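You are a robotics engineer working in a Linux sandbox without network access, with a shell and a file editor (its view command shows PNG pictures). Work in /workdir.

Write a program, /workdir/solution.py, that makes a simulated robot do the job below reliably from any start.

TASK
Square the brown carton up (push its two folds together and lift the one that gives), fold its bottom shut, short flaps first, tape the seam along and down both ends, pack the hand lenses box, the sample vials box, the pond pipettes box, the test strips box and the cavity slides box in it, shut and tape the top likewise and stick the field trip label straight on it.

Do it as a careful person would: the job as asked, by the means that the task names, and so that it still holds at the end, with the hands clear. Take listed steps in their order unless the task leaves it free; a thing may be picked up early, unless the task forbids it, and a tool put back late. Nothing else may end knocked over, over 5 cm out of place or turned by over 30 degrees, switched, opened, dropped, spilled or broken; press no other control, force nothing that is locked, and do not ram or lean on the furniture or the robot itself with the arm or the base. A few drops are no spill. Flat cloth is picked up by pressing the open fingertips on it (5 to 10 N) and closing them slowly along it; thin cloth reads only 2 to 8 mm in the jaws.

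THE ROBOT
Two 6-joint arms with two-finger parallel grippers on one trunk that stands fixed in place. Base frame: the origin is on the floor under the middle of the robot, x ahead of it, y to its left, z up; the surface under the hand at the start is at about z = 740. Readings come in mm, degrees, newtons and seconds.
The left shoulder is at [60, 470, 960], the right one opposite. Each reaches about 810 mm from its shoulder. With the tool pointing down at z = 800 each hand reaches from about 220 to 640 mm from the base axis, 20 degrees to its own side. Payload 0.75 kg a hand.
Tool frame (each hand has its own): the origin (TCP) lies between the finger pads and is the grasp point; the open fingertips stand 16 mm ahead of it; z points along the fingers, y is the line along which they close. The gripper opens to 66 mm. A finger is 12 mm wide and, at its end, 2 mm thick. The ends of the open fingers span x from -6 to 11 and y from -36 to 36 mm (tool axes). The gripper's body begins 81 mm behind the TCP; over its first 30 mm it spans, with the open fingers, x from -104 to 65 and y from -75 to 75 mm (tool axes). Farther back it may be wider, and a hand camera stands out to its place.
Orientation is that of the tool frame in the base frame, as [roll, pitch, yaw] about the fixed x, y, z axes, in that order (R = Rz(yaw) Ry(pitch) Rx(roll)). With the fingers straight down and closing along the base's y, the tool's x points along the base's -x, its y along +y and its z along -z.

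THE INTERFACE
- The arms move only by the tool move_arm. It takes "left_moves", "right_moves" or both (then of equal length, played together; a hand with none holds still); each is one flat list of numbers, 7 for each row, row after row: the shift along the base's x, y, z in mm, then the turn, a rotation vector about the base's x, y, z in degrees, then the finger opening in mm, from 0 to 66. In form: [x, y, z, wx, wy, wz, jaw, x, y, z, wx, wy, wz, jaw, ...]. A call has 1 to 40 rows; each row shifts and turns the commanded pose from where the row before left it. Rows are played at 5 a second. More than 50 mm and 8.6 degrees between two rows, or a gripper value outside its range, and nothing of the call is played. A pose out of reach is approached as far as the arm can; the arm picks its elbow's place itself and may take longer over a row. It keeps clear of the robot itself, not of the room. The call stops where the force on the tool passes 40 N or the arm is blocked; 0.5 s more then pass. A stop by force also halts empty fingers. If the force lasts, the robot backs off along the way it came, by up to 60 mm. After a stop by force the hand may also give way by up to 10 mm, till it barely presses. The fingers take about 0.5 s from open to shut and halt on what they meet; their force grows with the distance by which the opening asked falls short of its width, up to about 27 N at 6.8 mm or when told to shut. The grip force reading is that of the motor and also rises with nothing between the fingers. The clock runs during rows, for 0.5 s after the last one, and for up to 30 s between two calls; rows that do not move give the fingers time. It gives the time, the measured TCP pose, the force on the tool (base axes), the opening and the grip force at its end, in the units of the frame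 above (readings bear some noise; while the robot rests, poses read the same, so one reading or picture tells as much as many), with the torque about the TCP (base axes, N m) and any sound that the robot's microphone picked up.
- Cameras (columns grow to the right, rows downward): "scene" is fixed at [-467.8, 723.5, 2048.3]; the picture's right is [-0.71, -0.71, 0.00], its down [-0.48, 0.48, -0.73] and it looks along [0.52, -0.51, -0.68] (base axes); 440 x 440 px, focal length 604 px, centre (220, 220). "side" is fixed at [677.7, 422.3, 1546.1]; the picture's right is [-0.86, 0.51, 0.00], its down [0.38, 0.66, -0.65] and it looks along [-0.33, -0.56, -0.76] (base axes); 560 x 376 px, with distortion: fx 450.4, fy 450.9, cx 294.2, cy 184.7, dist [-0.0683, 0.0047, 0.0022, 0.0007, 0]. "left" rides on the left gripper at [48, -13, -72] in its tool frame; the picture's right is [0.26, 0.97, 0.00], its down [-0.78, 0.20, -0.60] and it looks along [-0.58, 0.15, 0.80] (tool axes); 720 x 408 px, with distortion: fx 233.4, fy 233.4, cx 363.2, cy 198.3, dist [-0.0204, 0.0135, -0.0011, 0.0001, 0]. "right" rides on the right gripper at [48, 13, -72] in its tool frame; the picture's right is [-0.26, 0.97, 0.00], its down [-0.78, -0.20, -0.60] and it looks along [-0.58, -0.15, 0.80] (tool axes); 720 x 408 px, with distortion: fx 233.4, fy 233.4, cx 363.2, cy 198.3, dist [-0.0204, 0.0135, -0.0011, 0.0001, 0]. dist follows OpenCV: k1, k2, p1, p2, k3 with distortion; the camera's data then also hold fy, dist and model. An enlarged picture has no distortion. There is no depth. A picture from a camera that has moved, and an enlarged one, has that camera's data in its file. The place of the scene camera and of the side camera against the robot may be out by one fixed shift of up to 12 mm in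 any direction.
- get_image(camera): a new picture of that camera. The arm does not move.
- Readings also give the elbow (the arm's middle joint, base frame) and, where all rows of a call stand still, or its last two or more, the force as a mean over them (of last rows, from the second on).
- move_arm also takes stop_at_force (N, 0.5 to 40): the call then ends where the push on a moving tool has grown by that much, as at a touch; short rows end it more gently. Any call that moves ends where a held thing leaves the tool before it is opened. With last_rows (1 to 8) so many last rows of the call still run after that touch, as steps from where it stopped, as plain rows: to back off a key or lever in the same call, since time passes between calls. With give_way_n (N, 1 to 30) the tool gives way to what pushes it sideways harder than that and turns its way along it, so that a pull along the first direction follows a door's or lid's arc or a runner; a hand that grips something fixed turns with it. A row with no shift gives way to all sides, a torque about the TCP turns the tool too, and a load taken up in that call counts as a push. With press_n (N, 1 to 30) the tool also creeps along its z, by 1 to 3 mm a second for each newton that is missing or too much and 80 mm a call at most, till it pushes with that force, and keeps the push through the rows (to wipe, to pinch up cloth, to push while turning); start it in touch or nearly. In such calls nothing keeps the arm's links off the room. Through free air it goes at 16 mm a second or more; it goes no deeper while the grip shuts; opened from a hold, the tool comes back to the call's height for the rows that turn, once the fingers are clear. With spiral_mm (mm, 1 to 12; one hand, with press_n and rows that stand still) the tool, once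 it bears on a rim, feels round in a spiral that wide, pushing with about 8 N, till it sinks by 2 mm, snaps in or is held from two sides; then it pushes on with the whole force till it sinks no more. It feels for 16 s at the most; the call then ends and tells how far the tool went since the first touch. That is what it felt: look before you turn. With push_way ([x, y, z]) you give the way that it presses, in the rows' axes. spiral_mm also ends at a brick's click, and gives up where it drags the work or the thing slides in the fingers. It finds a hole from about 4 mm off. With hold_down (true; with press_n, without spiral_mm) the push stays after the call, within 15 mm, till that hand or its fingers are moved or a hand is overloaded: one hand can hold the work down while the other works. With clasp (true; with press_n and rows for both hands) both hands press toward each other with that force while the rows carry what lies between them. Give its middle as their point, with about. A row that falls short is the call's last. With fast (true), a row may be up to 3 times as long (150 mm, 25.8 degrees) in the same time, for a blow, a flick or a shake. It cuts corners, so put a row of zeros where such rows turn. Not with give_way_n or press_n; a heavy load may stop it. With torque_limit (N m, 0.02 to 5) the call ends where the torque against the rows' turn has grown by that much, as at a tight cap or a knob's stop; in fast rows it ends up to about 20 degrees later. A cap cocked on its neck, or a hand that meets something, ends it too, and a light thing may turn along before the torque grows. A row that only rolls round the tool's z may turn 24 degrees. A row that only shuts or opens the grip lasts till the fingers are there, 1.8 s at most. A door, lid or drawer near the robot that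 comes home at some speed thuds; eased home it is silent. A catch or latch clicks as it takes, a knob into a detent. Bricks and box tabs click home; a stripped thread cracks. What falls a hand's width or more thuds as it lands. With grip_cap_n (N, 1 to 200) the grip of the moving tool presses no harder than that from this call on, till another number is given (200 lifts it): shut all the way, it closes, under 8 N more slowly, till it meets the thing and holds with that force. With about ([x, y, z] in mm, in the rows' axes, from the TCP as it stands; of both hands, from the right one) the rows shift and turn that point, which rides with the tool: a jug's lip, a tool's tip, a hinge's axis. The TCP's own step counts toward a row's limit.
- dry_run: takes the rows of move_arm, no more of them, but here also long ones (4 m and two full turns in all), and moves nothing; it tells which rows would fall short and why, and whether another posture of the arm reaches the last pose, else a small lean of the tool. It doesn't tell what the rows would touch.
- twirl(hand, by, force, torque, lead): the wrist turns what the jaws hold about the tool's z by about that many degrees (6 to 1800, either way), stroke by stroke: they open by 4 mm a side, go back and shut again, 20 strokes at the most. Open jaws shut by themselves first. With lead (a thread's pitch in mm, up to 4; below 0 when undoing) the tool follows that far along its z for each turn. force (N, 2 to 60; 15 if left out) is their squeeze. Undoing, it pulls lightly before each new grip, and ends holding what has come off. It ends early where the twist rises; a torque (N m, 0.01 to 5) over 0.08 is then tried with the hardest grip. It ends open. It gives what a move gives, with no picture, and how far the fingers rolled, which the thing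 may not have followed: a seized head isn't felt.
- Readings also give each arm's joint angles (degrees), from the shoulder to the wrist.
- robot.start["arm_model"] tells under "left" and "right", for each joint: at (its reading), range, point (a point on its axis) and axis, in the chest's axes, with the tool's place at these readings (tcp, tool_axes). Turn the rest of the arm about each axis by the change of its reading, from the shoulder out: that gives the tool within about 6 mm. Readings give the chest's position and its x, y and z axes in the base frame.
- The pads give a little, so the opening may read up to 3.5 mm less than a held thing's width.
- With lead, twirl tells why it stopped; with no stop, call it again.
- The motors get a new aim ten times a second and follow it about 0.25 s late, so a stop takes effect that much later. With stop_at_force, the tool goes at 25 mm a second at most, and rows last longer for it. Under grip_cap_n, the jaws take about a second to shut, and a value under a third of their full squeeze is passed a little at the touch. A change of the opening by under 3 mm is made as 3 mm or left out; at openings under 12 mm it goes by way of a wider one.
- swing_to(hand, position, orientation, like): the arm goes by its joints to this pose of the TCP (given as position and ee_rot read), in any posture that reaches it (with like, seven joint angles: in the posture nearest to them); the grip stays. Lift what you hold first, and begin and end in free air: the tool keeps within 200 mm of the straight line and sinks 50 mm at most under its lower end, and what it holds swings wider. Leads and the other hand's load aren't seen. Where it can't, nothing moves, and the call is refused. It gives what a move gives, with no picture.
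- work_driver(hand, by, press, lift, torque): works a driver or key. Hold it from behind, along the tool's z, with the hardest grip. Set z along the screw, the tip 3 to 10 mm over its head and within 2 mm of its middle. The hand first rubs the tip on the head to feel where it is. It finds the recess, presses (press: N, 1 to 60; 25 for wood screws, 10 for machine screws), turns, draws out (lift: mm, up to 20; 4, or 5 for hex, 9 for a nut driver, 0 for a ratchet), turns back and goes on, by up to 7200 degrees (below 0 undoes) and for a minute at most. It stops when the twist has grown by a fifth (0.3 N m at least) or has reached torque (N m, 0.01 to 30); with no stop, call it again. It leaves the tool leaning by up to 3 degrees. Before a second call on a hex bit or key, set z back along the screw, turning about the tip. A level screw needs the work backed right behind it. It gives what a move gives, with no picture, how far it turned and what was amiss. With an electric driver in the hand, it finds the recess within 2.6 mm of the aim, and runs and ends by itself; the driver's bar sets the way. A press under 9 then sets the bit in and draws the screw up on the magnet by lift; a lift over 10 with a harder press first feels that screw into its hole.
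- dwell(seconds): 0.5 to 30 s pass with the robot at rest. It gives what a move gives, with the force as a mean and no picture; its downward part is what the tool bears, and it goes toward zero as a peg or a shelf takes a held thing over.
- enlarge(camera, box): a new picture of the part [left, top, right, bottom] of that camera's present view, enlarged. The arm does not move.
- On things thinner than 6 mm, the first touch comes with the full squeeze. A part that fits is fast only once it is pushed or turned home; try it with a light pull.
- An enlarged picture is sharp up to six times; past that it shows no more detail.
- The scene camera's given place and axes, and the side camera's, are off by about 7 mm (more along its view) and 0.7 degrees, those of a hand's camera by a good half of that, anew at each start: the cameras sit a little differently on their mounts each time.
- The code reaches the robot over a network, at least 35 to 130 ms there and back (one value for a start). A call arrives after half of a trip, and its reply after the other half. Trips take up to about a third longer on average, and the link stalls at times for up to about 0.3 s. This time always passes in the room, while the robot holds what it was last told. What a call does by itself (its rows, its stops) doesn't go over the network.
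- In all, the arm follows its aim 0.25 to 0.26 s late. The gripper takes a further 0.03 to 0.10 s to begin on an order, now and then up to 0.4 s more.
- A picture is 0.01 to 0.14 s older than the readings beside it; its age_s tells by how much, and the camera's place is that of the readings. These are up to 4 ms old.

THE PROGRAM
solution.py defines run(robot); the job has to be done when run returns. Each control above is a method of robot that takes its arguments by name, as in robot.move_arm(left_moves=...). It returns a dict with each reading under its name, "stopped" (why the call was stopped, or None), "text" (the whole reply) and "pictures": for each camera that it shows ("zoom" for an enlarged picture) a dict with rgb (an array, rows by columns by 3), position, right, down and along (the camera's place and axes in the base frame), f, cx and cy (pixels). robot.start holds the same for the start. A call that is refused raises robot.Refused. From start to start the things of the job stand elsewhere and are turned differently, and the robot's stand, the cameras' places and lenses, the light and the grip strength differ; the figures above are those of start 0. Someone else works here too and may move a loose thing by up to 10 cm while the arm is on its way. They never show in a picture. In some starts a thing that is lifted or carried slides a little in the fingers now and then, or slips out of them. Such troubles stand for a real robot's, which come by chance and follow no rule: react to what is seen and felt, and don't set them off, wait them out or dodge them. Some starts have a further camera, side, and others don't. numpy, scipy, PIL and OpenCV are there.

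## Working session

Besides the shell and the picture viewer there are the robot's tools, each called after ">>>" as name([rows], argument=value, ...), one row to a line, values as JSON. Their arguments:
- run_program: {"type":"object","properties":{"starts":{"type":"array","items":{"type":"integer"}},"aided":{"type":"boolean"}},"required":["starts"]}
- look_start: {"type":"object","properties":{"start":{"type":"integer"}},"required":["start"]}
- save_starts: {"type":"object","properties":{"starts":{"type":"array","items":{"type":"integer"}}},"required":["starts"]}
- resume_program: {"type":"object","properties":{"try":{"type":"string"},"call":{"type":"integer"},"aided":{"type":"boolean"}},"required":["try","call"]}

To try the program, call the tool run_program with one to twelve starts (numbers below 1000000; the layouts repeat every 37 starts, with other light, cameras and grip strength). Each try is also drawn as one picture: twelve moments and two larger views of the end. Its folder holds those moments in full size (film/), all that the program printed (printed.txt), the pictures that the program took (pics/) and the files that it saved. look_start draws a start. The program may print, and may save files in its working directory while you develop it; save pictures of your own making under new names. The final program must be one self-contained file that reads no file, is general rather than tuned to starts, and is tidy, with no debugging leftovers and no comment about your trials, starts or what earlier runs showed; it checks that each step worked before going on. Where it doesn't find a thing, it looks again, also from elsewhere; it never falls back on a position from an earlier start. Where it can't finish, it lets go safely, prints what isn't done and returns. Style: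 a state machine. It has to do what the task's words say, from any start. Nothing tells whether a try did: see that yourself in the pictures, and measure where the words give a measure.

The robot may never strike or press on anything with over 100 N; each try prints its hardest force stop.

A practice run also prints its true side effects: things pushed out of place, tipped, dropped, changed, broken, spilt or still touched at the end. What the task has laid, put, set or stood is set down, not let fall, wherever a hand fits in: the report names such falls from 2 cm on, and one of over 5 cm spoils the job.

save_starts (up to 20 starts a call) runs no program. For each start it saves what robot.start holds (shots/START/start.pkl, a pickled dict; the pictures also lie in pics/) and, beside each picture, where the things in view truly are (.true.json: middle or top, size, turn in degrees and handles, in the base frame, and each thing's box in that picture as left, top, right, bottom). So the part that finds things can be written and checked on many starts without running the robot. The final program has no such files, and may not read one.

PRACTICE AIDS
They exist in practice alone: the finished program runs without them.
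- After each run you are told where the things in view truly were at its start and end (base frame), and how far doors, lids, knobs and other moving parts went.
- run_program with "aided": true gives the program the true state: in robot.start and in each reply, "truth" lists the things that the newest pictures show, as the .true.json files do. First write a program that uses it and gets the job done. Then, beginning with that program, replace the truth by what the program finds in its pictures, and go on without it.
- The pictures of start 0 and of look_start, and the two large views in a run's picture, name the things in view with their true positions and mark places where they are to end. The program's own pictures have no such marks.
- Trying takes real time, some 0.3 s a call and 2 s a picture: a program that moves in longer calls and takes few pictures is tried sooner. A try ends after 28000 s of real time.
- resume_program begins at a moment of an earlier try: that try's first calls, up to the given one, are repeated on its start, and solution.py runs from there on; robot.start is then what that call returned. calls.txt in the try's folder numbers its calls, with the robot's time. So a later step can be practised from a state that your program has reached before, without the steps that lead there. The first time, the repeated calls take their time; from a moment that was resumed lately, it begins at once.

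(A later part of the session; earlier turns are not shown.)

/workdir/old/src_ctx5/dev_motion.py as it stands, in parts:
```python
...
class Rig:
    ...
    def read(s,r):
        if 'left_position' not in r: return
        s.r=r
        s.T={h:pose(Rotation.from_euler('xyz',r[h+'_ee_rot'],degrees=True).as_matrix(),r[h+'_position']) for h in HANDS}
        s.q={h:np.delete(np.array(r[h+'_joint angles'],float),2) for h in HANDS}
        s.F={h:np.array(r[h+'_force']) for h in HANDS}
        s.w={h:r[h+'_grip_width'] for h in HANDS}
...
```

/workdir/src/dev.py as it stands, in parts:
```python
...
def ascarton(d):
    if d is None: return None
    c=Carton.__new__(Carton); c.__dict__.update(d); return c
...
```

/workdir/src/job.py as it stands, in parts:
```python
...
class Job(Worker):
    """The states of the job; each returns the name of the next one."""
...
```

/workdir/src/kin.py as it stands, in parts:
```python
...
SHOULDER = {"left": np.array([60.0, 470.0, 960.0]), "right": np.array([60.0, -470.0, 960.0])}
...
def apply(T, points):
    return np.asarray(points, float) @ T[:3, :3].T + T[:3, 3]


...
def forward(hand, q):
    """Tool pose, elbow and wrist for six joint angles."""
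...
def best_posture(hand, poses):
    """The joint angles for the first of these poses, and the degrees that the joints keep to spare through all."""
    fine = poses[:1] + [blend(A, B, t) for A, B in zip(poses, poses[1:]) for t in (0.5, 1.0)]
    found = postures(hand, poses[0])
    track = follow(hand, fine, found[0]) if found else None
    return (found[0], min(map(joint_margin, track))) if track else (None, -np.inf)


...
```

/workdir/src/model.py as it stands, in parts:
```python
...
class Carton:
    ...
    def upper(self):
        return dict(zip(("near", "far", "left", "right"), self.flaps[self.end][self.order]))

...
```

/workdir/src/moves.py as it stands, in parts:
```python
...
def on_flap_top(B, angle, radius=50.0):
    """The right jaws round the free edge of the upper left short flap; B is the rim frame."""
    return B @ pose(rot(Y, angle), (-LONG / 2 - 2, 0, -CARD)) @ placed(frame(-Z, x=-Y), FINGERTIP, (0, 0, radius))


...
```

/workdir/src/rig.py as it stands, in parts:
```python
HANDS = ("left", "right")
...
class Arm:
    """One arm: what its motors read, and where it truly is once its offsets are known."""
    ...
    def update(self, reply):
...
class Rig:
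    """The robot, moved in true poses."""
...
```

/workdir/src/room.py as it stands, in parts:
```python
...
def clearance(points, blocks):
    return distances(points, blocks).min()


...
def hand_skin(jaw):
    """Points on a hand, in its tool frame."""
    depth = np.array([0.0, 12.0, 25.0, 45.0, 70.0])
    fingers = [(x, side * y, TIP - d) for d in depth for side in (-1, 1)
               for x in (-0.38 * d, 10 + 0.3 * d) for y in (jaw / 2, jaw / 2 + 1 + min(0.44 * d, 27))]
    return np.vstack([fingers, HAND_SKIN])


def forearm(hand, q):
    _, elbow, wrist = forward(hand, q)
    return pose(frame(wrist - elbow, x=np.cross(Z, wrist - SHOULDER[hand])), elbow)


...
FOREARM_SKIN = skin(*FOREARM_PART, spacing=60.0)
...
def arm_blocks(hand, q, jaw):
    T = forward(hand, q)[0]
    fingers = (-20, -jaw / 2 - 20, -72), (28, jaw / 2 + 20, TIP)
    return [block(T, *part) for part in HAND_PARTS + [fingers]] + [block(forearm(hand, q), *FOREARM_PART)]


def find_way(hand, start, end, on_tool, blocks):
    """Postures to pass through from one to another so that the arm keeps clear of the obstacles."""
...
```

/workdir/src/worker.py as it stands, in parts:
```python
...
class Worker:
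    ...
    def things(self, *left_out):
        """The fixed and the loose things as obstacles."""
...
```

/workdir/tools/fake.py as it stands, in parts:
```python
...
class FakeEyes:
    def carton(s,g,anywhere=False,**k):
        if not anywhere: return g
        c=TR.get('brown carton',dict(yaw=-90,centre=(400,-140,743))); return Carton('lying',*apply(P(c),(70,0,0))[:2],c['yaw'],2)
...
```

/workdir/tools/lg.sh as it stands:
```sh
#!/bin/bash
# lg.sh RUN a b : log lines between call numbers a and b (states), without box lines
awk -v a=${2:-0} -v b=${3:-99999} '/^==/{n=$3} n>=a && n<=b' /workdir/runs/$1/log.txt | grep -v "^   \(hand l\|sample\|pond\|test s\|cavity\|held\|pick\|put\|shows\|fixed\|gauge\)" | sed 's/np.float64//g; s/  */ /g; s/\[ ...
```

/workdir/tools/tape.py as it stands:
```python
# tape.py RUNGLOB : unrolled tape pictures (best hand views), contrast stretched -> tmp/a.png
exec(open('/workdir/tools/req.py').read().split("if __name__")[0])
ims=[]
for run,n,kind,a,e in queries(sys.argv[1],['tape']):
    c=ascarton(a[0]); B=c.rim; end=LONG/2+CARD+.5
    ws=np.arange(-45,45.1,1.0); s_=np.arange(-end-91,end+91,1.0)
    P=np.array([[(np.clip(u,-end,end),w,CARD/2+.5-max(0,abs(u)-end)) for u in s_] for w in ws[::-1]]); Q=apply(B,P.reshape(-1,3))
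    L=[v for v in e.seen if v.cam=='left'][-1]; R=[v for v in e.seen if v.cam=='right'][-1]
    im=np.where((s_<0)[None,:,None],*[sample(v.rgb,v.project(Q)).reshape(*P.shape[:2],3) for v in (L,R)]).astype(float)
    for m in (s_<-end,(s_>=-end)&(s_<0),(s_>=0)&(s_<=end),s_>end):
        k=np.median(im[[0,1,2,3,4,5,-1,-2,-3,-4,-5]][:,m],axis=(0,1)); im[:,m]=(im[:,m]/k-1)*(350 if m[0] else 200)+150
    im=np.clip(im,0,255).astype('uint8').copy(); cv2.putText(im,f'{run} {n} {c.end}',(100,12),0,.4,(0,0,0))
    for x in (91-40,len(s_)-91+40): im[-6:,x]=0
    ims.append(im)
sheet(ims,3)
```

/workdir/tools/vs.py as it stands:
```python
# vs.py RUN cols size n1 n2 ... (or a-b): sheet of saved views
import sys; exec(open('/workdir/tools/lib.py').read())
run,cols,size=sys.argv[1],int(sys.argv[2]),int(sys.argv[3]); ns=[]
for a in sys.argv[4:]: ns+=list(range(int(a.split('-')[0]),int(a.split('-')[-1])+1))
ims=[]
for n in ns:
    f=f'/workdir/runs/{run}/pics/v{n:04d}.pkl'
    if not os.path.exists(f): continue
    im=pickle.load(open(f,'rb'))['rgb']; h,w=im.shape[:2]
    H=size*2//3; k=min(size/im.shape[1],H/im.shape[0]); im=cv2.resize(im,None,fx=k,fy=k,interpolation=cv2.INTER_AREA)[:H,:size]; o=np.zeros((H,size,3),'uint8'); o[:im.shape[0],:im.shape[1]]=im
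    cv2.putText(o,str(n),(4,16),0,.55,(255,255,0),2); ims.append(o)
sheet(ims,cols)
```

View /workdir/tmp/a.png

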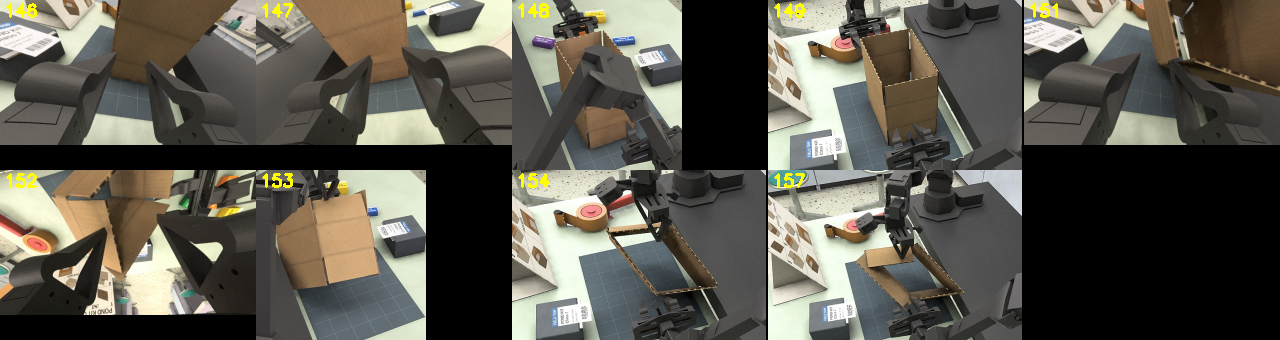

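```bash
cd /workdir && cat > tools/st.py <<'E'
# load(RUN,n) -> job with a fake rig in that state (no robot)
exec(open('/workdir/tools/lib.py').read())
class _R: pass
def load(run,n):
    d=pickle.load(open(f'/workdir/runs/{run}/state_{n}.pkl','rb')); g=Rig.__new__(Rig); g.arms={h:Arm.__new__(Arm) for h in HANDS}; g.left,g.right=g.arms.values()
    for h in HANDS: g.arms[h].__dict__.update(d['arms'][h])
    job=Job(g,None); job.__dict__.update(d['job']); job.carton=ascarton(d['carton']); return job
E
cat > tmp/w1.py <<'E'
exec(open('/workdir/tools/st.py').read())
for run,n in (('101_start24',149),):
    j=load(run,n); B=j.carton.rim; a=j.rig.right; start=j.carton.upper['left']
    q,sp=best_posture('right',[on_flap_top(B, start, 120)] + [on_flap_top(B, x) for x in (start, 55)])
    blocks=j.things()+arm_blocks('left',j.rig.left.joints,j.rig.left.width); on=hand_skin(66)
    way=[a.goal_joints]+find_way('right',a.goal_joints,q,on,blocks); print(np.array(way))
    for u,v in zip(way,way[1:]):
        for x in np.linspace(u,v,13):
            T,el,wr=forward('right',x); ua=SHOULDER['right']+np.linspace(0,1,8)[:,None]*(el-SHOULDER['right'])
            print(T[:3,3],T[:3,2]*10,round(clearance(apply(T,on),j.carton.blocks())),round(clearance(apply(forearm('right',x),FOREARM_SKIN),j.carton.blocks())))
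E
python3 tmp/w1.py; sed -n 20,101p src/model.py
```

```text
[[-12.8  27.4 129.3  73.6  84.   22.9]
 [ 21.7  17.2  92.6  37.4  89.5  39.4]
 [ 56.3  27.1  56.    1.3  95.   55.9]]
[ 362.  -343.2  882. ] [-0.   9.8 -2.1] 57 226
[ 362.8 -332.6  887.5] [-0.8  9.7 -2.4] 43 216
[ 363.4 -322.2  893.2] [-1.6  9.5 -2.7] 29 204
[ 363.8 -311.9  899.2] [-2.4  9.2 -3.1] 16 191
[ 364.1 -301.6  905.4] [-3.   8.8 -3.6] 3 177
[ 364.3 -291.5  912.1] [-3.6  8.4 -4. ] -3 160
[ 364.5 -281.3  919.3] [-4.1  7.9 -4.5] -3 144
[ 364.7 -271.1  927. ] [-4.5  7.4 -5. ] -4 131
[ 364.8 -260.8  935.4] [-4.7  6.9 -5.5] -4 120
[ 364.9 -250.4  944.5] [-4.9  6.3 -6. ] -4 115
[ 364.8 -239.8  954.4] [-4.9  5.7 -6.5] -3 116
[ 364.5 -229.   965.3] [-4.9  5.2 -7. ] -2 122
[ 363.9 -218.1  977.1] [-4.7  4.7 -7.5] 2 133
[ 363.9 -218.1  977.1] [-4.7  4.7 -7.5] 2 133
[ 363.6 -206.7  978.7] [-4.6  4.1 -7.9] 8 138
[ 363.2 -194.8  980.9] [-4.5  3.5 -8.2] 13 146
[ 362.5 -182.6  983.6] [-4.3  3.  -8.5] 16 153
[ 361.5 -169.9  986.8] [-4.   2.5 -8.8] 20 161
[ 360.1 -156.8  990.7] [-3.6  2.1 -9.1] 24 169
[ 358.2 -143.3  995.2] [-3.2  1.7 -9.3] 29 178
[ 355.7 -129.4 1000.4] [-2.8  1.3 -9.5] 35 187
[ 352.4 -115.1 1006.3] [-2.3  1.  -9.7] 31 197
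[ 348.4 -100.6 1012.8] [-1.7  0.8 -9.8] 29 204
[ 343.4  -86.  1020. ] [-1.2  0.6 -9.9] 34 206
[ 337.5  -71.2 1027.9] [ -0.6   0.5 -10. ] 43 206
[ 330.6  -56.5 1036.4] [ -0.    0.4 -10. ] 57 206
class Carton:
    """The carton: u runs along its front wall, v toward its top flaps, w toward its back wall."""

    ROLL = {"lying": 0.0, "bottom up": -90.0, "upright": 90.0}

    def __init__(self, stance, x, y, yaw, opening=90.0, bottom=(0, 0, 0, 0), top=(0, 0, 0, 0)):
        self.stance, self.x, self.y, self.yaw, self.opening = stance, x, y, yaw, opening
        self.flaps = {"bottom": np.array(bottom, float), "top": np.array(top, float)}

    def but(self, **changes):
        return Carton(**{**dict(stance=self.stance, x=self.x, y=self.y, yaw=self.yaw, opening=self.opening),
                         **self.flaps, **changes})

    def with_flaps(self, angles):
        return self.but(**{self.end: angles})

    @property
    def end(self):
        """Which end is the upper one."""
        return "top" if self.stance == "upright" else "bottom"

    @property
    def order(self):
        """Which of the upper flaps are the near, the far, the left and the right one."""
        return [2, 0, 3, 1] if self.stance == "upright" else [0, 2, 3, 1]

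    @property
    def upper(self):
        return dict(zip(("near", "far", "left", "right"), self.flaps[self.end][self.order]))

    @property
    def shut(self):
        return min(self.upper["near"], self.upper["far"]) > 74

    def folded(self, **angles):
        """The carton with some of its upper flaps at other angles."""
        return self.with_flaps(np.array(list({**self.upper, **angles}.values()))[np.argsort(self.order)])

    @property
    def pose(self):
        """The frame in the middle of the four walls."""
        height = {"lying": CARD + SHORT / 2 * np.sin(np.radians(self.opening)),
                  "bottom up": WALL / 2 + FLAP + 2, "upright": WALL / 2 + 2}[self.stance]
        return pose(rot(Z, self.yaw) @ rot(X, self.ROLL[self.stance]), (self.x, self.y, MAT + height))

    @property
    def rim(self):
        """The level frame between the hinges of the upper long flaps: x along the seam, y away from the robot."""
        return pose(rot(Z, self.yaw), self.pose[:3, 3] + Z * WALL / 2)

    @property
    def foot(self):
        """The level frame under the middle of the front wall of the lying carton."""
        return pose(rot(Z, self.yaw), vec(self.x, self.y, MAT)) @ pose(None, -X * self.slant[0] / 2)

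    @property
    def slant(self):
        return rot(Y, -self.opening) @ X * SHORT

    def panels(self):
        """Each wall and flap by name, as a frame and two corners of a box in it."""
        corner, C, panels = -(X * LONG + self.slant) / 2, self.pose, {}
        for k, (side, edge) in enumerate(zip(SIDES, (X * LONG, self.slant, -X * LONG, -self.slant))):
            along, half = unit(edge), np.linalg.norm(edge) / 2
            W = C @ pose(np.column_stack([along, Y, np.cross(along, Y)]), corner + edge / 2)
            reach = WALL / 2 - CARD * (k % 2)
            panels[side] = W, (-half, -reach, -CARD), (half, reach, 0)
            for end, sign in (("bottom", -1), ("top", 1)):
                hinge = W @ pose(rot(X, sign * self.flaps[end][k]), (0, sign * reach, -CARD / 2))
                panels[side, end] = (hinge, (3 - half, min(0, sign * FLAP), -CARD / 2),
                                     (half - 3, max(0, sign * FLAP), CARD / 2))
            corner = corner + edge
        return panels

    def corners(self):
        return np.vstack([apply(T, list(itertools.product(*zip(low, high)))) for T, low, high in self.panels().values()])

    def blocks(self):
        """The carton as obstacles: the walls with all between them, and each flap."""
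        half = vec(LONG + abs(self.slant[0]), WALL, self.slant[2]) / 2 + (CARD, 0, CARD)
        flaps = [block(T, np.subtract(low, 2), np.add(high, 2)) for name, (T, low, high) in self.panels().items() if name not in SIDES]
        return [block(self.pose, -half, half)] + flaps
```

```bash
cd /workdir && W=150 tools/lg.sh 101_start16 140 700 | grep -v "lookout\|heard=rip" | head -90; python3 tools/tape.py '101*'
```

```text
== open_carton 151 t0
 C #157 LRscsi 311 0.94 d0.8 ly [391.3 -197.2 -89.6 2.1] [0 0 0 0] | err [1.6 0.7 0.2 0.1] [0 0 0 0] 
 span 333.1 50.89 6.32 6.52
!! TROUBLE open_carton 167 the fold did not give
 PEEK 168 Bb=0 Bw=178 Fb=-0 Lb=0 Lt=0 Lw=2 Rb=-0 Rw=2
== take_stock 168 t0
 C #176 LRscsi 429 0.94 d0.9 ly [392. -189.5 -89.9 2.1] [0 0 0 0] | err [1.2 -0.9 -0.2 0.1] [0 0 0 0] 
 C #182 LRscsi 564 0.96 d0.5 ly [391.2 -187.8 -89.9 2.3] [0 0 0 0] | err [0.6 0.8 -0.1 0.3] [0 0 0 0] 
== clear_site 199 t0
== drag_carton 199 t0
== open_carton 199 t0
 C #205 LRscsi 324 0.95 d0.7 ly [391.5 -188.6 -89.8 2.3] [0 0 0 0] | err [0.8 -0. 0. 0.3] [0 0 0 0] 
 span 347.53 59.61 2.83 8.73
!! TROUBLE open_carton 215 the fold did not give
 PEEK 216 Bb=0 Bw=178 Lb=0 Lt=0 Lw=2 Rb=-0 Rt=0 Rw=2
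== take_stock 216 t0
 C #223 LRscsi 441 0.98 d0.7 ly [389.3 -206.9 -82.2 2.1] [0 0 0 0] | err [0.5 -0.1 -0.1 0.1] [0 0 0 0] 
 C #229 LRscsi 521 0.95 d0.6 ly [389. -207.1 -82. 2.1] [0 0 0 0] | err [0.5 -0.1 0.1 0.1] [0 0 0 0] 
== clear_site 246 t0
== drag_carton 246 t0
 C #251 LRscsi 397 0.98 d0.7 ly [389.9 -207.3 -82. 2.1] [0 0 0 0] | err [1.2 -0.5 -0. 0.1] [0 0 0 0] 
 C #259 LRscsi 424 0.98 d0.7 ly [388.8 -200.6 -90.5 2.1] [0 0 0 0] | err [0.9 -0.7 0. 0.1] [0 0 0 0] 
== open_carton 259 t0
 C #265 LRscsi 305 0.93 d0.8 ly [389. -199.7 -90.4 2.1] [0 0 0 0] | err [1.1 0.2 0. 0.1] [0 0 0 0] 
 span 347.76 59.48 2.47 4.74
!! TROUBLE open_carton 275 the fold did not give
 PEEK 276 Bb=0 Bt=0 Bw=178 Lt=0 Lw=2 Rb=0 Rt=0 Rw=2
== take_stock 276 t0
 C #283 Lscsi 361 0.95 d1.0 ly [381.3 -270.2 -81.2 2.1] [0 0 0 0] | err [1.7 -1.2 -0.2 0.1] [0 0 0 0] 
 C #289 LRscsi 489 0.96 d0.7 ly [380.5 -269. -81.2 2. ] [0 0 0 0] | err [1. 0.1 0.1 0. ] [0 0 0 0] 
== clear_site 306 t0
== drag_carton 306 t0
 C #310 Rscsi 314 0.98 d0.8 ly [381.1 -268.8 -81.1 2. ] [0 0 0 0] | err [1.3 0.2 0.1 0. ] [0 0 0 0] 
 C #318 LRscsi 435 0.98 d0.7 ly [390.6 -200.5 -89.1 2. ] [0 0 0 0] | err [1.1 -0.9 -0.1 0. ] [0 0 0 0] 
== open_carton 318 t0
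 C #324 LRscsi 316 0.94 d0.8 ly [390.6 -199.8 -89.1 2. ] [0 0 0 0] | err [1.1 -0.3 -0. 0. ] [0 0 0 0] 
 span 346.96 15.79 3.39 7.38
 C #342 LRscsi 451 0.83 d0.8 ly [381.9 -138. -94.6 73.1] [0 0 0 0] | err [-0.9 -2.5 0.1 -0.7] [0 0 0 0] 
== stand_bottom_up 342 t0
 C #348 LRscsi 365 0.79 d0.8 ly [382. -132.8 -94.1 72.4] [0 0 0 0] | err [-0.6 2.6 0.7 -1.4] [0 0 0 0] 
 C #358 LRscsi 276 0.81 d0.8 bo [345.6 -170.2 -90.1 86.4] [5 2 0 5] | err [-1.5 -2.2 -0.4 0.2] [5 0 0 0] 
== brace_carton 358 t0
 C #363 LRscsi 403 0.81 d0.6 bo [346.2 -171.3 -90.1 86.3] [4 3 4 5] | err [-0.7 -3.3 -0.3 0.1] [0 0 0 0] 
 C #373 LRscsi 369 0.85 d0.6 bo [352.9 -173.3 -90.2 83.5] [-4 3 26 5] | err [-0.8 -2.3 -0.5 0.6] [-1 0 24 0] 
== fold_short_flaps 373 t0
 C #379 LRscsi 337 0.77 d0.8 bo [353.2 -173.6 -90.6 83.5] [-4 2 26 4] | err [-0.5 -2.6 -0.9 0.6] [-1 0 24 0] 
 C #387 LRscsi 288 0.79 d0.9 bo [358.8 -165.6 -88.6 89.1] [-6 3 100 101] | err [4.9 2.4 -0.4 1.9] [-1 0 95 88] 
 tip [0.9 25.6 -28.3]
 C #392 LRscsi 284 0.86 d0.9 bo [361.7 -160.8 -87.7 89.1] [-5 2 101 101] | err [2.8 1.1 -0.2 1.9] [-1 0 99 111] 
 C #398 LRscsi 364 0.85 d0.8 bo [361.8 -160.6 -88. 88.4] [-4 1 101 102] | err [1.7 0.2 -0.5 1.2] [-1 0 99 111] 
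== fold_near_flap 398 t0
 pinch left 2.4
 PEEK 405 Bb=-5 Bt=1 Bw=93 Fb=72 Lb=97 Lw=87 Rb=108 Rw=87
 C #411 LRscsi 339 0.76 d0.7 bo [364.7 -158.2 -87.9 87.7] [72 -2 81 84] | err [0.8 -0.3 -0.4 0.2] [74 -1 89 88] 
== fold_far_flap 411 t0
 pinch right 2.4
== check_flaps 425 t506
 C #429 LRscsi 326 0.89 d1.2 bo [364.8 -157.5 -87.4 88.1] [93 90 92 89] | err [-0.4 -0.6 0. 0.9] [89 89 90 90] 
 proud 0.06
== fetch_gun 429 t0
 red tape gun #434 LRscsi 276 0.92 d0.9 [521.9 -517.9 769. 10.7] | err [0.9 -0.3 0. -0.1] 
 hang #443 LRscsi 394 0.52 d0.5 [-22.5 -0.8 0.5 -1.8 -4.4] | true [-21.7 0.1] roller err [-3.5 -1. -0.7]
 hang #448 LRscsi 492 0.57 d0.4 [-16.3 -0.3 0.5 -1.4 -3.9] | true [-15.9 0.1] roller err [-3. 0.6 0.2]
 hang #453 LRscsi 422 0.53 d0.5 [-9.8 -0.5 0.2 -2.9 -3.5] | true [-9.3 -0.3] roller err [-3.8 1.7 -0.3]
 hang #458 LRscsi 557 0.53 d0.4 [-1.9 -1.8 -1.4 -7.3 -2.4] | true [-4. -0.5] roller err [3.4 -2.7 -4.6]
== tape_seam 459 t535
!! TROUBLE tape_seam 459 the right arm cannot reach [354. -29. 1110.]
 PEEK 460 Bb=90 Bw=93 Fb=90 Lb=90 Lw=87 Rb=90 Rw=87
== take_stock 460 t0
 C #470 scsi 258 0.91 d1.4 bo [365.2 -158.1 -88.4 88.4] [55 54 54 40] | err [-0.1 -1.7 -0.9 1.1] [53 52 54 89] 
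 C #476 LRscsi 447 0.71 d0.8 bo [366.7 -155.8 -87.7 88.9] [53 52 81 47] | err [1.4 0.9 -0.3 1.6] [53 52 89 89] 
== fold_near_flap 493 t0
 pinch left 2.6
 PEEK 499 Bb=52 Bw=93 Fb=79 Ft=-0 Lb=89 Lt=0 Lw=87 Rb=89
 C #502 Lscsi 261 0.84 d1.1 bo [369.1 -166.7 -88.3 88.7] [79 53 88 88] | err [1. -0.4 -0.8 1.4] [79 52 89 89] 
== fold_far_flap 502 t0
 pinch right 2.4
== check_flaps 516 t619
 C #520 LRscsi 289 0.84 d1.2 bo [366.4 -169.5 -87.7 88. ] [79 91 84 86] | err [-0.8 -1.5 0.4 0.7] [90 89 90 90] 
 proud 0.23
== fetch_gun 520 t0
 red tape gun #525 LRscsi 268 0.88 d1.0 [530.1 -521. 769. 10.1] | err [1.1 -0.4 0. 0.3] 
 hang #534 LRscsi 366 0.50 d0.5 [-21.6 -0.8 0.8 -1.5 -4. ] | true [-20.6 0. ] roller err [-4.2 -0.4 -0.5]
 hang #539 LRscsi 459 0.53 d0.4 [-16. -0.6 0.4 -2.2 -2.9] | true [-15.5 -0.2] roller err [-4.4 1.5 -0.8]
 hang #544 LRscsi 414 0.52 d0.5 [-10. -0.3 0.1 -3.3 -2.7] | true [-9.9 -0.2] roller err [-2.6 2. -0.4]
 hang #549 LRscsi 549 0.52 d0.3 [-1.6 -1.6 -1.2 -6.8 -1.2] | true [-3.9 0.3] roller err [3.5 -4.6 -4.6]
== tape_seam 550 t648
 hang #554 Rscsi 446 0.80 d0.5 [-3.6 -0.1 -0.4 -6.5 -1.7] | true [-3.6 0.3] roller err [-0.8 1.2 -1.7]
 C #558 LRscsi 362 0.74 d0.8 bo [366.2 -170.1 -88. 87.2] [90 90 90 90] | err [-1.9 -2.1 0. -0.1] [90 89 90 90] 
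559 t657 r p[358.7 -40. 1103.5] e[3.7 -3.2 10.1] F[2. 1. 0.] w21.8 right hand out of reach, approached as far as the arm can=row 3 (row 3: the arm is 
```

View /workdir/tmp/a.png

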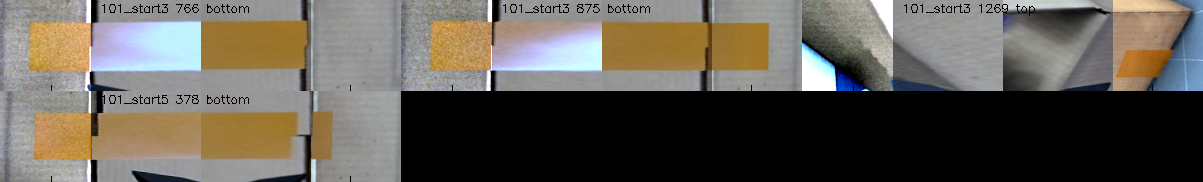

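```bash
cd /workdir && W=140 tools/lg.sh 101_start3 0 1300 | grep -A22 "== tape_seam" | grep -v "^ C \|PEEK\|heard=rip$\|heard=rip, rip.*rip$\|^--" | head -90; sed -n 1,152p src/kin.py | grep -n "JOINT_LOW\|JOINT_HIGH\|SIDE =\|UPPER\|FOREARM =\|WRIST\|def " ; grep -n "def joint_margin" -A4 src/kin.py; sed -n 176,188p src/kin.py
```

```text
== tape_seam 299 t389
!! TROUBLE tape_seam 299 the right arm cannot reach [356. -407. 1176.]
== take_stock 300 t0
== fold_near_flap 332 t0
 pinch left 2.2
!! TROUBLE fold_near_flap 341 the near flap does not lie over the short ones
== take_stock 342 t0
== fold_near_flap 370 t0
 pinch left 2.2
== fold_far_flap 379 t0
 pinch right 2.4
== check_flaps 393 t521
== tape_seam 427 t553
!! TROUBLE tape_seam 427 the right arm cannot reach [331. -412. 1176.]
== take_stock 428 t0
== fold_near_flap 460 t0
 pinch left 2.2
== fold_far_flap 469 t0
 pinch right 2.4
== check_flaps 483 t642
 proud 2.78
== fetch_gun 487 t0
 red tape gun #492 LRscsi 319 0.90 d0.9 [502.2 -616.4 769. 12. ] | err [1.2 -1. 0. 0.5] 
 hang #501 LRscsi 372 0.53 d0.4 [-32. -1.4 1.3 -1.2 2.5] | true [-32.2 0.2] roller err [2.9 -3.3 1. ]
 hang #506 LRscsi 463 0.65 d0.4 [-31.4 -1.8 1.4 -3.3 5.3] | true [-31.6 -0.3] roller err [1.3 -3.7 -2. ]
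 hang #511 LRscsi 383 0.55 d0.5 [-31. -1.3 1.6 -4.7 5.6] | true [-31.9 -0. ] roller err [3.4 -3.1 -1.2]
 hang #516 LRscsi 347 0.53 d0.5 [-31.3 -1. 2.3 -5.5 5.8] | true [-31.7 -0.4] roller err [2.2 -0.5 -2.5]
== tape_seam 517 t674
!! TROUBLE tape_seam 517 the right arm cannot reach [318. -426. 1173.]
== take_stock 518 t0
 lookout carton right
== fold_near_flap 554 t0
 pinch left 2.2
== fold_far_flap 563 t0
 pinch right 2.6
== check_flaps 577 t767
 proud 1.58
!! TROUBLE check_flaps 581 the flaps do not lie flat
== take_stock 582 t0
 lookout carton right
== tape_seam 709 t927
 hang #713 Rscsi 237 0.49 d0.7 [10. -0.2 1.5 2.3 3.5] | true [10.5 -0.2] roller err [-1.4 -0.2 -0.2]
 hang #726 Rscsi 232 0.55 d0.6 [10.4 0.7 1.4 1.6 4.1] | true [10.8 0.8] roller err [-1.2 -1.5 -0.2]
 hang #737 LRscsi 246 0.48 d0.6 [11.3 3.5 0.8 4.7 4.1] | true [10.9 6.4] roller err [1.4 -8.1 3.8]
746 t984 l p[323.2 -28.8 879.3] e[6. 7.7 -1.4] F[-1. 6. 3.] w0.0 r p[301.8 -348.3 1103. ] e[-0.4 4.8 21.6] F[-0. -2. 11.] w22.8 heard=rip, r
== put_gun_back 748 t988
749 t991 r p[560.3 -627.6 1034.9] e[-4.8 -3.4 -4.9] F[-12. 5. -7.] w21.6 heard=snap
 red tape gun #756 LRscsi 337 0.65 d0.9 [505.1 -621.7 769. 12.2] | err [1. -1.3 0. 0.7] 
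== check_tape 756 t0
 tape 80 79 77 75 73 72 71 71 70 70 70 71 72 72 72 72 72 72 72 1 0 0 32 33 34
!! TROUBLE check_tape 766 the tape does not hold the left wall
== tape_seam 818 t1071
 hang #822 Rscsi 248 0.55 d0.7 [12.5 -0.5 0.9 1.9 5.3] | true [12.7 -0. ] roller err [-1. -1.6 -1.4]
 hang #835 Rscsi 244 0.61 d0.6 [12.1 0.3 0.9 2.9 5.3] | true [12.1 0.6] roller err [-0.1 -1.4 -1.4]
 hang #846 LRscsi 278 0.63 d0.6 [12.9 6.3 1. 0.3 5.1] | true [11.8 6.8] roller err [2.9 0.3 -2.3]
853 t1122 l p[326.2 -40.1 871.3] e[15. 9.2 -11.6] F[-5. 18. 3.] w0.0 r p[321.2 -504.1 969.5] e[-1.9 -9.5 -4.8] F[7. -16. -7.] w22.8 heard=ri
854 t1124 l p[326.7 -40.5 871.7] e[15.5 8.8 -11.2] F[-4. 14. 3.] w0.0 r p[319.6 -486.3 979. ] e[-2.8 -10.8 -2.5] F[4. -15. -6.] w22.8 heard=
855 t1129 l p[330.9 -39.3 872.4] e[14.9 6.6 -8.8] F[-1. 9. 1.] w0.0 r p[314.2 -371.2 1075.5] e[-2.1 -12.1 -2.5] F[-2. -11. -1.] w22.8 heard=
== put_gun_back 857 t1133
 red tape gun #865 LRscsi 332 0.65 d0.9 [507. -619.5 769. 12.2] | err [0.9 -1. 0. 0.7] 
== check_tape 865 t0
 tape 81 81 79 77 75 73 72 72 72 70 70 72 73 73 73 73 73 73 72 59 66 70 32 32 32
== turn_upright 875 t0
== tape_seam 1213 t1638
 hang #1217 Rscsi 408 0.44 d0.5 [13.6 -0.7 0.7 1.6 6.2]
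1223 t1650 r p[321.7 -37.3 1025.6] e[-10.3 6.8 -3.6] F[-7. -9. -8.] w22.6 heard=rip, snap, rip
1225 t1656 r p[306.6 -96.9 1080.9] e[-11.2 7.7 2.8] F[5. 14. 3.] w22.0 heard=snap, rip
 hang #1229 Rscsi 430 0.48 d0.4 [13.2 4.5 0.8 2.4 6.8] | true [13. 5.6] roller err [-0.5 -4.6 -1.9]
 hang #1240 LRscsi 283 0.56 d0.6 [21.9 -6.5 1.5 2.8 4.7] | true [21.4 -5.2] roller err [-1.5 -2.8 -4.2]
== put_gun_back 1251 t1699
 red tape gun #1259 LRscsi 330 0.62 d0.9 [510.8 -618.5 769. 12.2] | err [1.7 -1.2 0. 0.7] 
== check_tape 1259 t0
 tape 39 20 9 29 34 23 121 105 73 3 19 14 5 21 23 8 7 1 1 23 22 0 6 2 0
!! TROUBLE check_tape 1269 the tape does not hold the left wall, the right wall, the seam
== take_stock 1270 t0
== bring_back 1282 t1752
!! TROUBLE bring_back 1282 the left arm cannot reach [483. -0. 836.]
5:SIDE = {"left": -1.0, "right": 1.0}
7:UPPER_ARM, FOREARM, HAND = np.array([59.55, 0.0, 300.0]), 300.0, 199.8
8:JOINT_LOW = np.array([-175.0, -104.0, 2.0, -175.0, -105.0, -175.0])
9:JOINT_HIGH = np.array([175.0, 70.0, 178.0, 175.0, 126.0, 175.0])
12:def vec(*values):
16:def unit(v):
20:def rot(axis, degrees):
24:def rotvec(matrix):
28:def from_rotvec(degrees):
32:def pose(matrix=None, position=(0, 0, 0)):
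40:def apply(T, points):
44:def inverse(T):
48:def frame(z, x=None, y=None):
57:def heading(yaw, dip=0.0):
62:def wrap(degrees, period=360.0):
66:def forward(hand, q):
70:    elbow = SHOULDER[hand] + R @ UPPER_ARM
77:def postures(hand, T):
81:    upper, span = np.linalg.norm(UPPER_ARM), np.linalg.norm(w)
86:    offset = np.arctan2(UPPER_ARM[0], UPPER_ARM[2])
99:def joint_margin(q):
100:    return min(np.min(q - JOINT_LOW), np.min(JOINT_HIGH - q), q[2] - 26.0, q[4] - 6.0)
103:def nearest_posture(hand, T, like):
109:def blend(A, B, t):
114:def gap(A, B):
119:def shifted(T, by):
123:def aimed(yaw, dip=90.0, roll=0.0):
128:def placed(axes, point, at):
133:def yaw_of(T):
137:def bearing(hand, point):
143:def follow(hand, poses, q):
99:def joint_margin(q):
100-    return min(np.min(q - JOINT_LOW), np.min(JOINT_HIGH - q), q[2] - 26.0, q[4] - 6.0)
101-
102-
103-def nearest_posture(hand, T, like):

GIVE = vec(0.72, 0.21, 0.18, 0.7, 0.3, 1.0)


def loaded(hand, T, *pushes):
    """The pose to command so that the soft arm stands at T while it exerts these forces, each at its point."""
    found = postures(hand, T)
    if not found:
        return T
    q = found[0]
    nudged = [forward(hand, q + d)[0] @ inverse(T) for d in np.eye(6) * 0.01]
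    torques = sum(np.array([np.dot(apply(N, point) - point, force) for N in nudged]) for force, point in pushes)
    return forward(hand, q + GIVE * np.degrees(torques) / 10)[0]
```

```bash
cd /workdir && W=260 tools/lg.sh 101_start3 690 756 | grep -v "^ C \|PEEK"; W=260 tools/lg.sh 101_start3 1190 1251 | grep -v "PEEK"; python3 tools/vs.py 101_start3 5 256 1214-1244
```

```text
== tape_seam 709 t927
 hang #713 Rscsi 237 0.49 d0.7 [10. -0.2 1.5 2.3 3.5] | true [10.5 -0.2] roller err [-1.4 -0.2 -0.2]
720 t940 r p[307.8 -33.6 1100.3] e[-8.6 7.1 -0.3] F[-6. -10. -12.] w22.6 heard=rip
721 t942 r p[310.3 -54.8 1141. ] e[-5.2 6.8 -1.3] F[8. 21. 7.] w22.6 heard=rip
722 t946 r p[307. -100.9 1151.4] e[0.3 -0.6 2.6] F[8. 13. 6.] w21.6 heard=rip
 hang #726 Rscsi 232 0.55 d0.6 [10.4 0.7 1.4 1.6 4.1] | true [10.8 0.8] roller err [-1.2 -1.5 -0.2]
731 t960 r p[304. -460.4 1007. ] e[-1.5 0.7 0.7] F[-5. 5. -0.] w22.4 heard=rip, rip, rip, rip, rip
732 t961 l p[261. -117. 963.] e[0.5 3.1 1.3] F[-0. -3. -5.] w0.0 heard=rip
 hang #737 LRscsi 246 0.48 d0.6 [11.3 3.5 0.8 4.7 4.1] | true [10.9 6.4] roller err [1.4 -8.1 3.8]
746 t984 l p[323.2 -28.8 879.3] e[6. 7.7 -1.4] F[-1. 6. 3.] w0.0 r p[301.8 -348.3 1103. ] e[-0.4 4.8 21.6] F[-0. -2. 11.] w22.8 heard=rip, rip
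747 t986 l p[321.7 -20.6 882. ] e[-1.7 3.5 3.2] F[6. -9. -6.] w0.0 r p[301.7 -365. 1100. ] e[-1.9 10.8 21.2] F[-1. 3. 8.] w28.0 heard=rip
748 t988 l p[321.2 0.3 941. ] e[-2.3 2.3 2.2] F[3. -2. -5.] w0.0 r p[303.8 -387.2 1160.2] e[1.5 -2.9 -2.3] F[-6. -1. -12.] w21.6 heard=rip
== put_gun_back 748 t988
749 t991 r p[560.3 -627.6 1034.9] e[-4.8 -3.4 -4.9] F[-12. 5. -7.] w21.6 heard=snap
 red tape gun #756 LRscsi 337 0.65 d0.9 [505.1 -621.7 769. 12.2] | err [1. -1.3 0. 0.7] 
== check_tape 756 t0
 tape 80 79 77 75 73 72 71 71 70 70 70 71 72 72 72 72 72 72 72 1 0 0 32 33 34
!! TROUBLE check_tape 766 the tape does not hold the left wall
== fetch_gun 1193 t0
 red tape gun #1198 LRscsi 332 0.90 d0.9 [507.1 -619.4 769. 12.2]
 hang #1207 LRscsi 501 0.45 d0.3 [9.2 0.1 -0.1 3.9 4.8]
 hang #1212 LRscsi 554 0.44 d0.3 [14.1 -0.1 0.1 2.5 5.8]
== tape_seam 1213 t1638
 hang #1217 Rscsi 408 0.44 d0.5 [13.6 -0.7 0.7 1.6 6.2]
 C #1221 LRscsi 296 0.75 d0.9 up [332. -162.5 -93.3 89. ] [90 90 90 90] | err [-1.1 0.4 -0.3 0.2] [90 90 90 90] 
1223 t1650 r p[321.7 -37.3 1025.6] e[-10.3 6.8 -3.6] F[-7. -9. -8.] w22.6 heard=rip, snap, rip
1225 t1656 r p[306.6 -96.9 1080.9] e[-11.2 7.7 2.8] F[5. 14. 3.] w22.0 heard=snap, rip
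1226 t1660 l p[272.4 -130.3 862.3] e[0.5 -15.3 39.4] F[-4. 6. 28.] w0.0 heard=rip
 hang #1229 Rscsi 430 0.48 d0.4 [13.2 4.5 0.8 2.4 6.8] | true [13. 5.6] roller err [-0.5 -4.6 -1.9]
 C #1233 LRscsi 191 0.55 d1.0 NONE | true [287.3 -159.4 -109.3 88.8] [73 48 88 89] 
 hang #1240 LRscsi 283 0.56 d0.6 [21.9 -6.5 1.5 2.8 4.7] | true [21.4 -5.2] roller err [-1.5 -2.8 -4.2]
 C #1244 LRscsi 260 0.52 d0.9 NONE | true [340.2 -131.3 -123.7 88.8] [51 29 86 90] 
== put_gun_back 1251 t1699
 red tape gun #1259 LRscsi 330 0.62 d0.9 [510.8 -618.5 769. 12.2] | err [1.7 -1.2 0. 0.7] 
```

View /workdir/tmp/a.png

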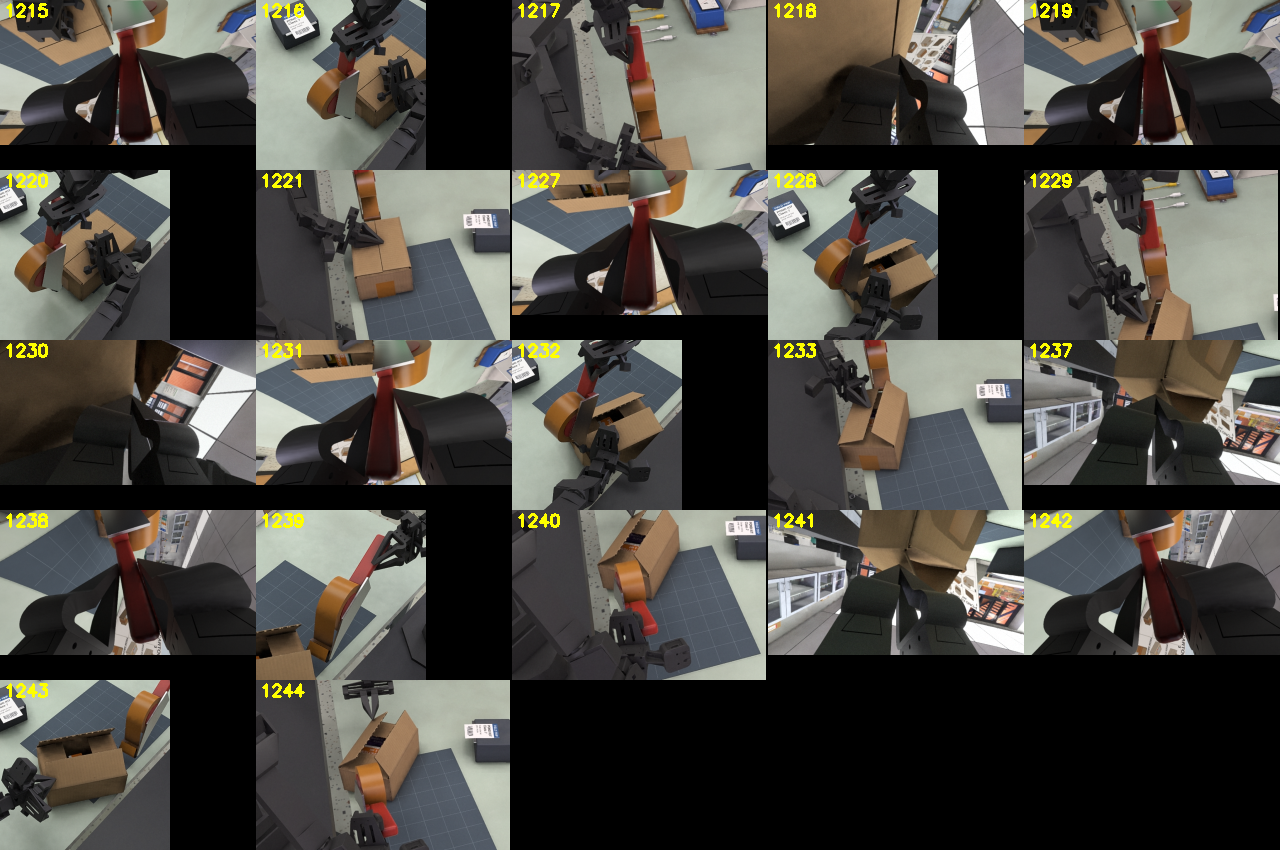

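```bash
cd /workdir; sed -n 1,19p src/model.py | grep -n "LONG\|MAT\|BOXES\|PACK"
```

```text
4:LONG, SHORT = 210.0, 140.0
5:BOXES = {"hand lenses": vec(86, 52, 32), "sample vials": vec(80, 54, 34), "pond pipettes": vec(104, 38, 28),
7:PACKING = {"hand lenses": (-41, 0, 6), "sample vials": (30, 0, 6), "pond pipettes": (-1, -4, 39),
16:MAT = TABLE + 1.0
```

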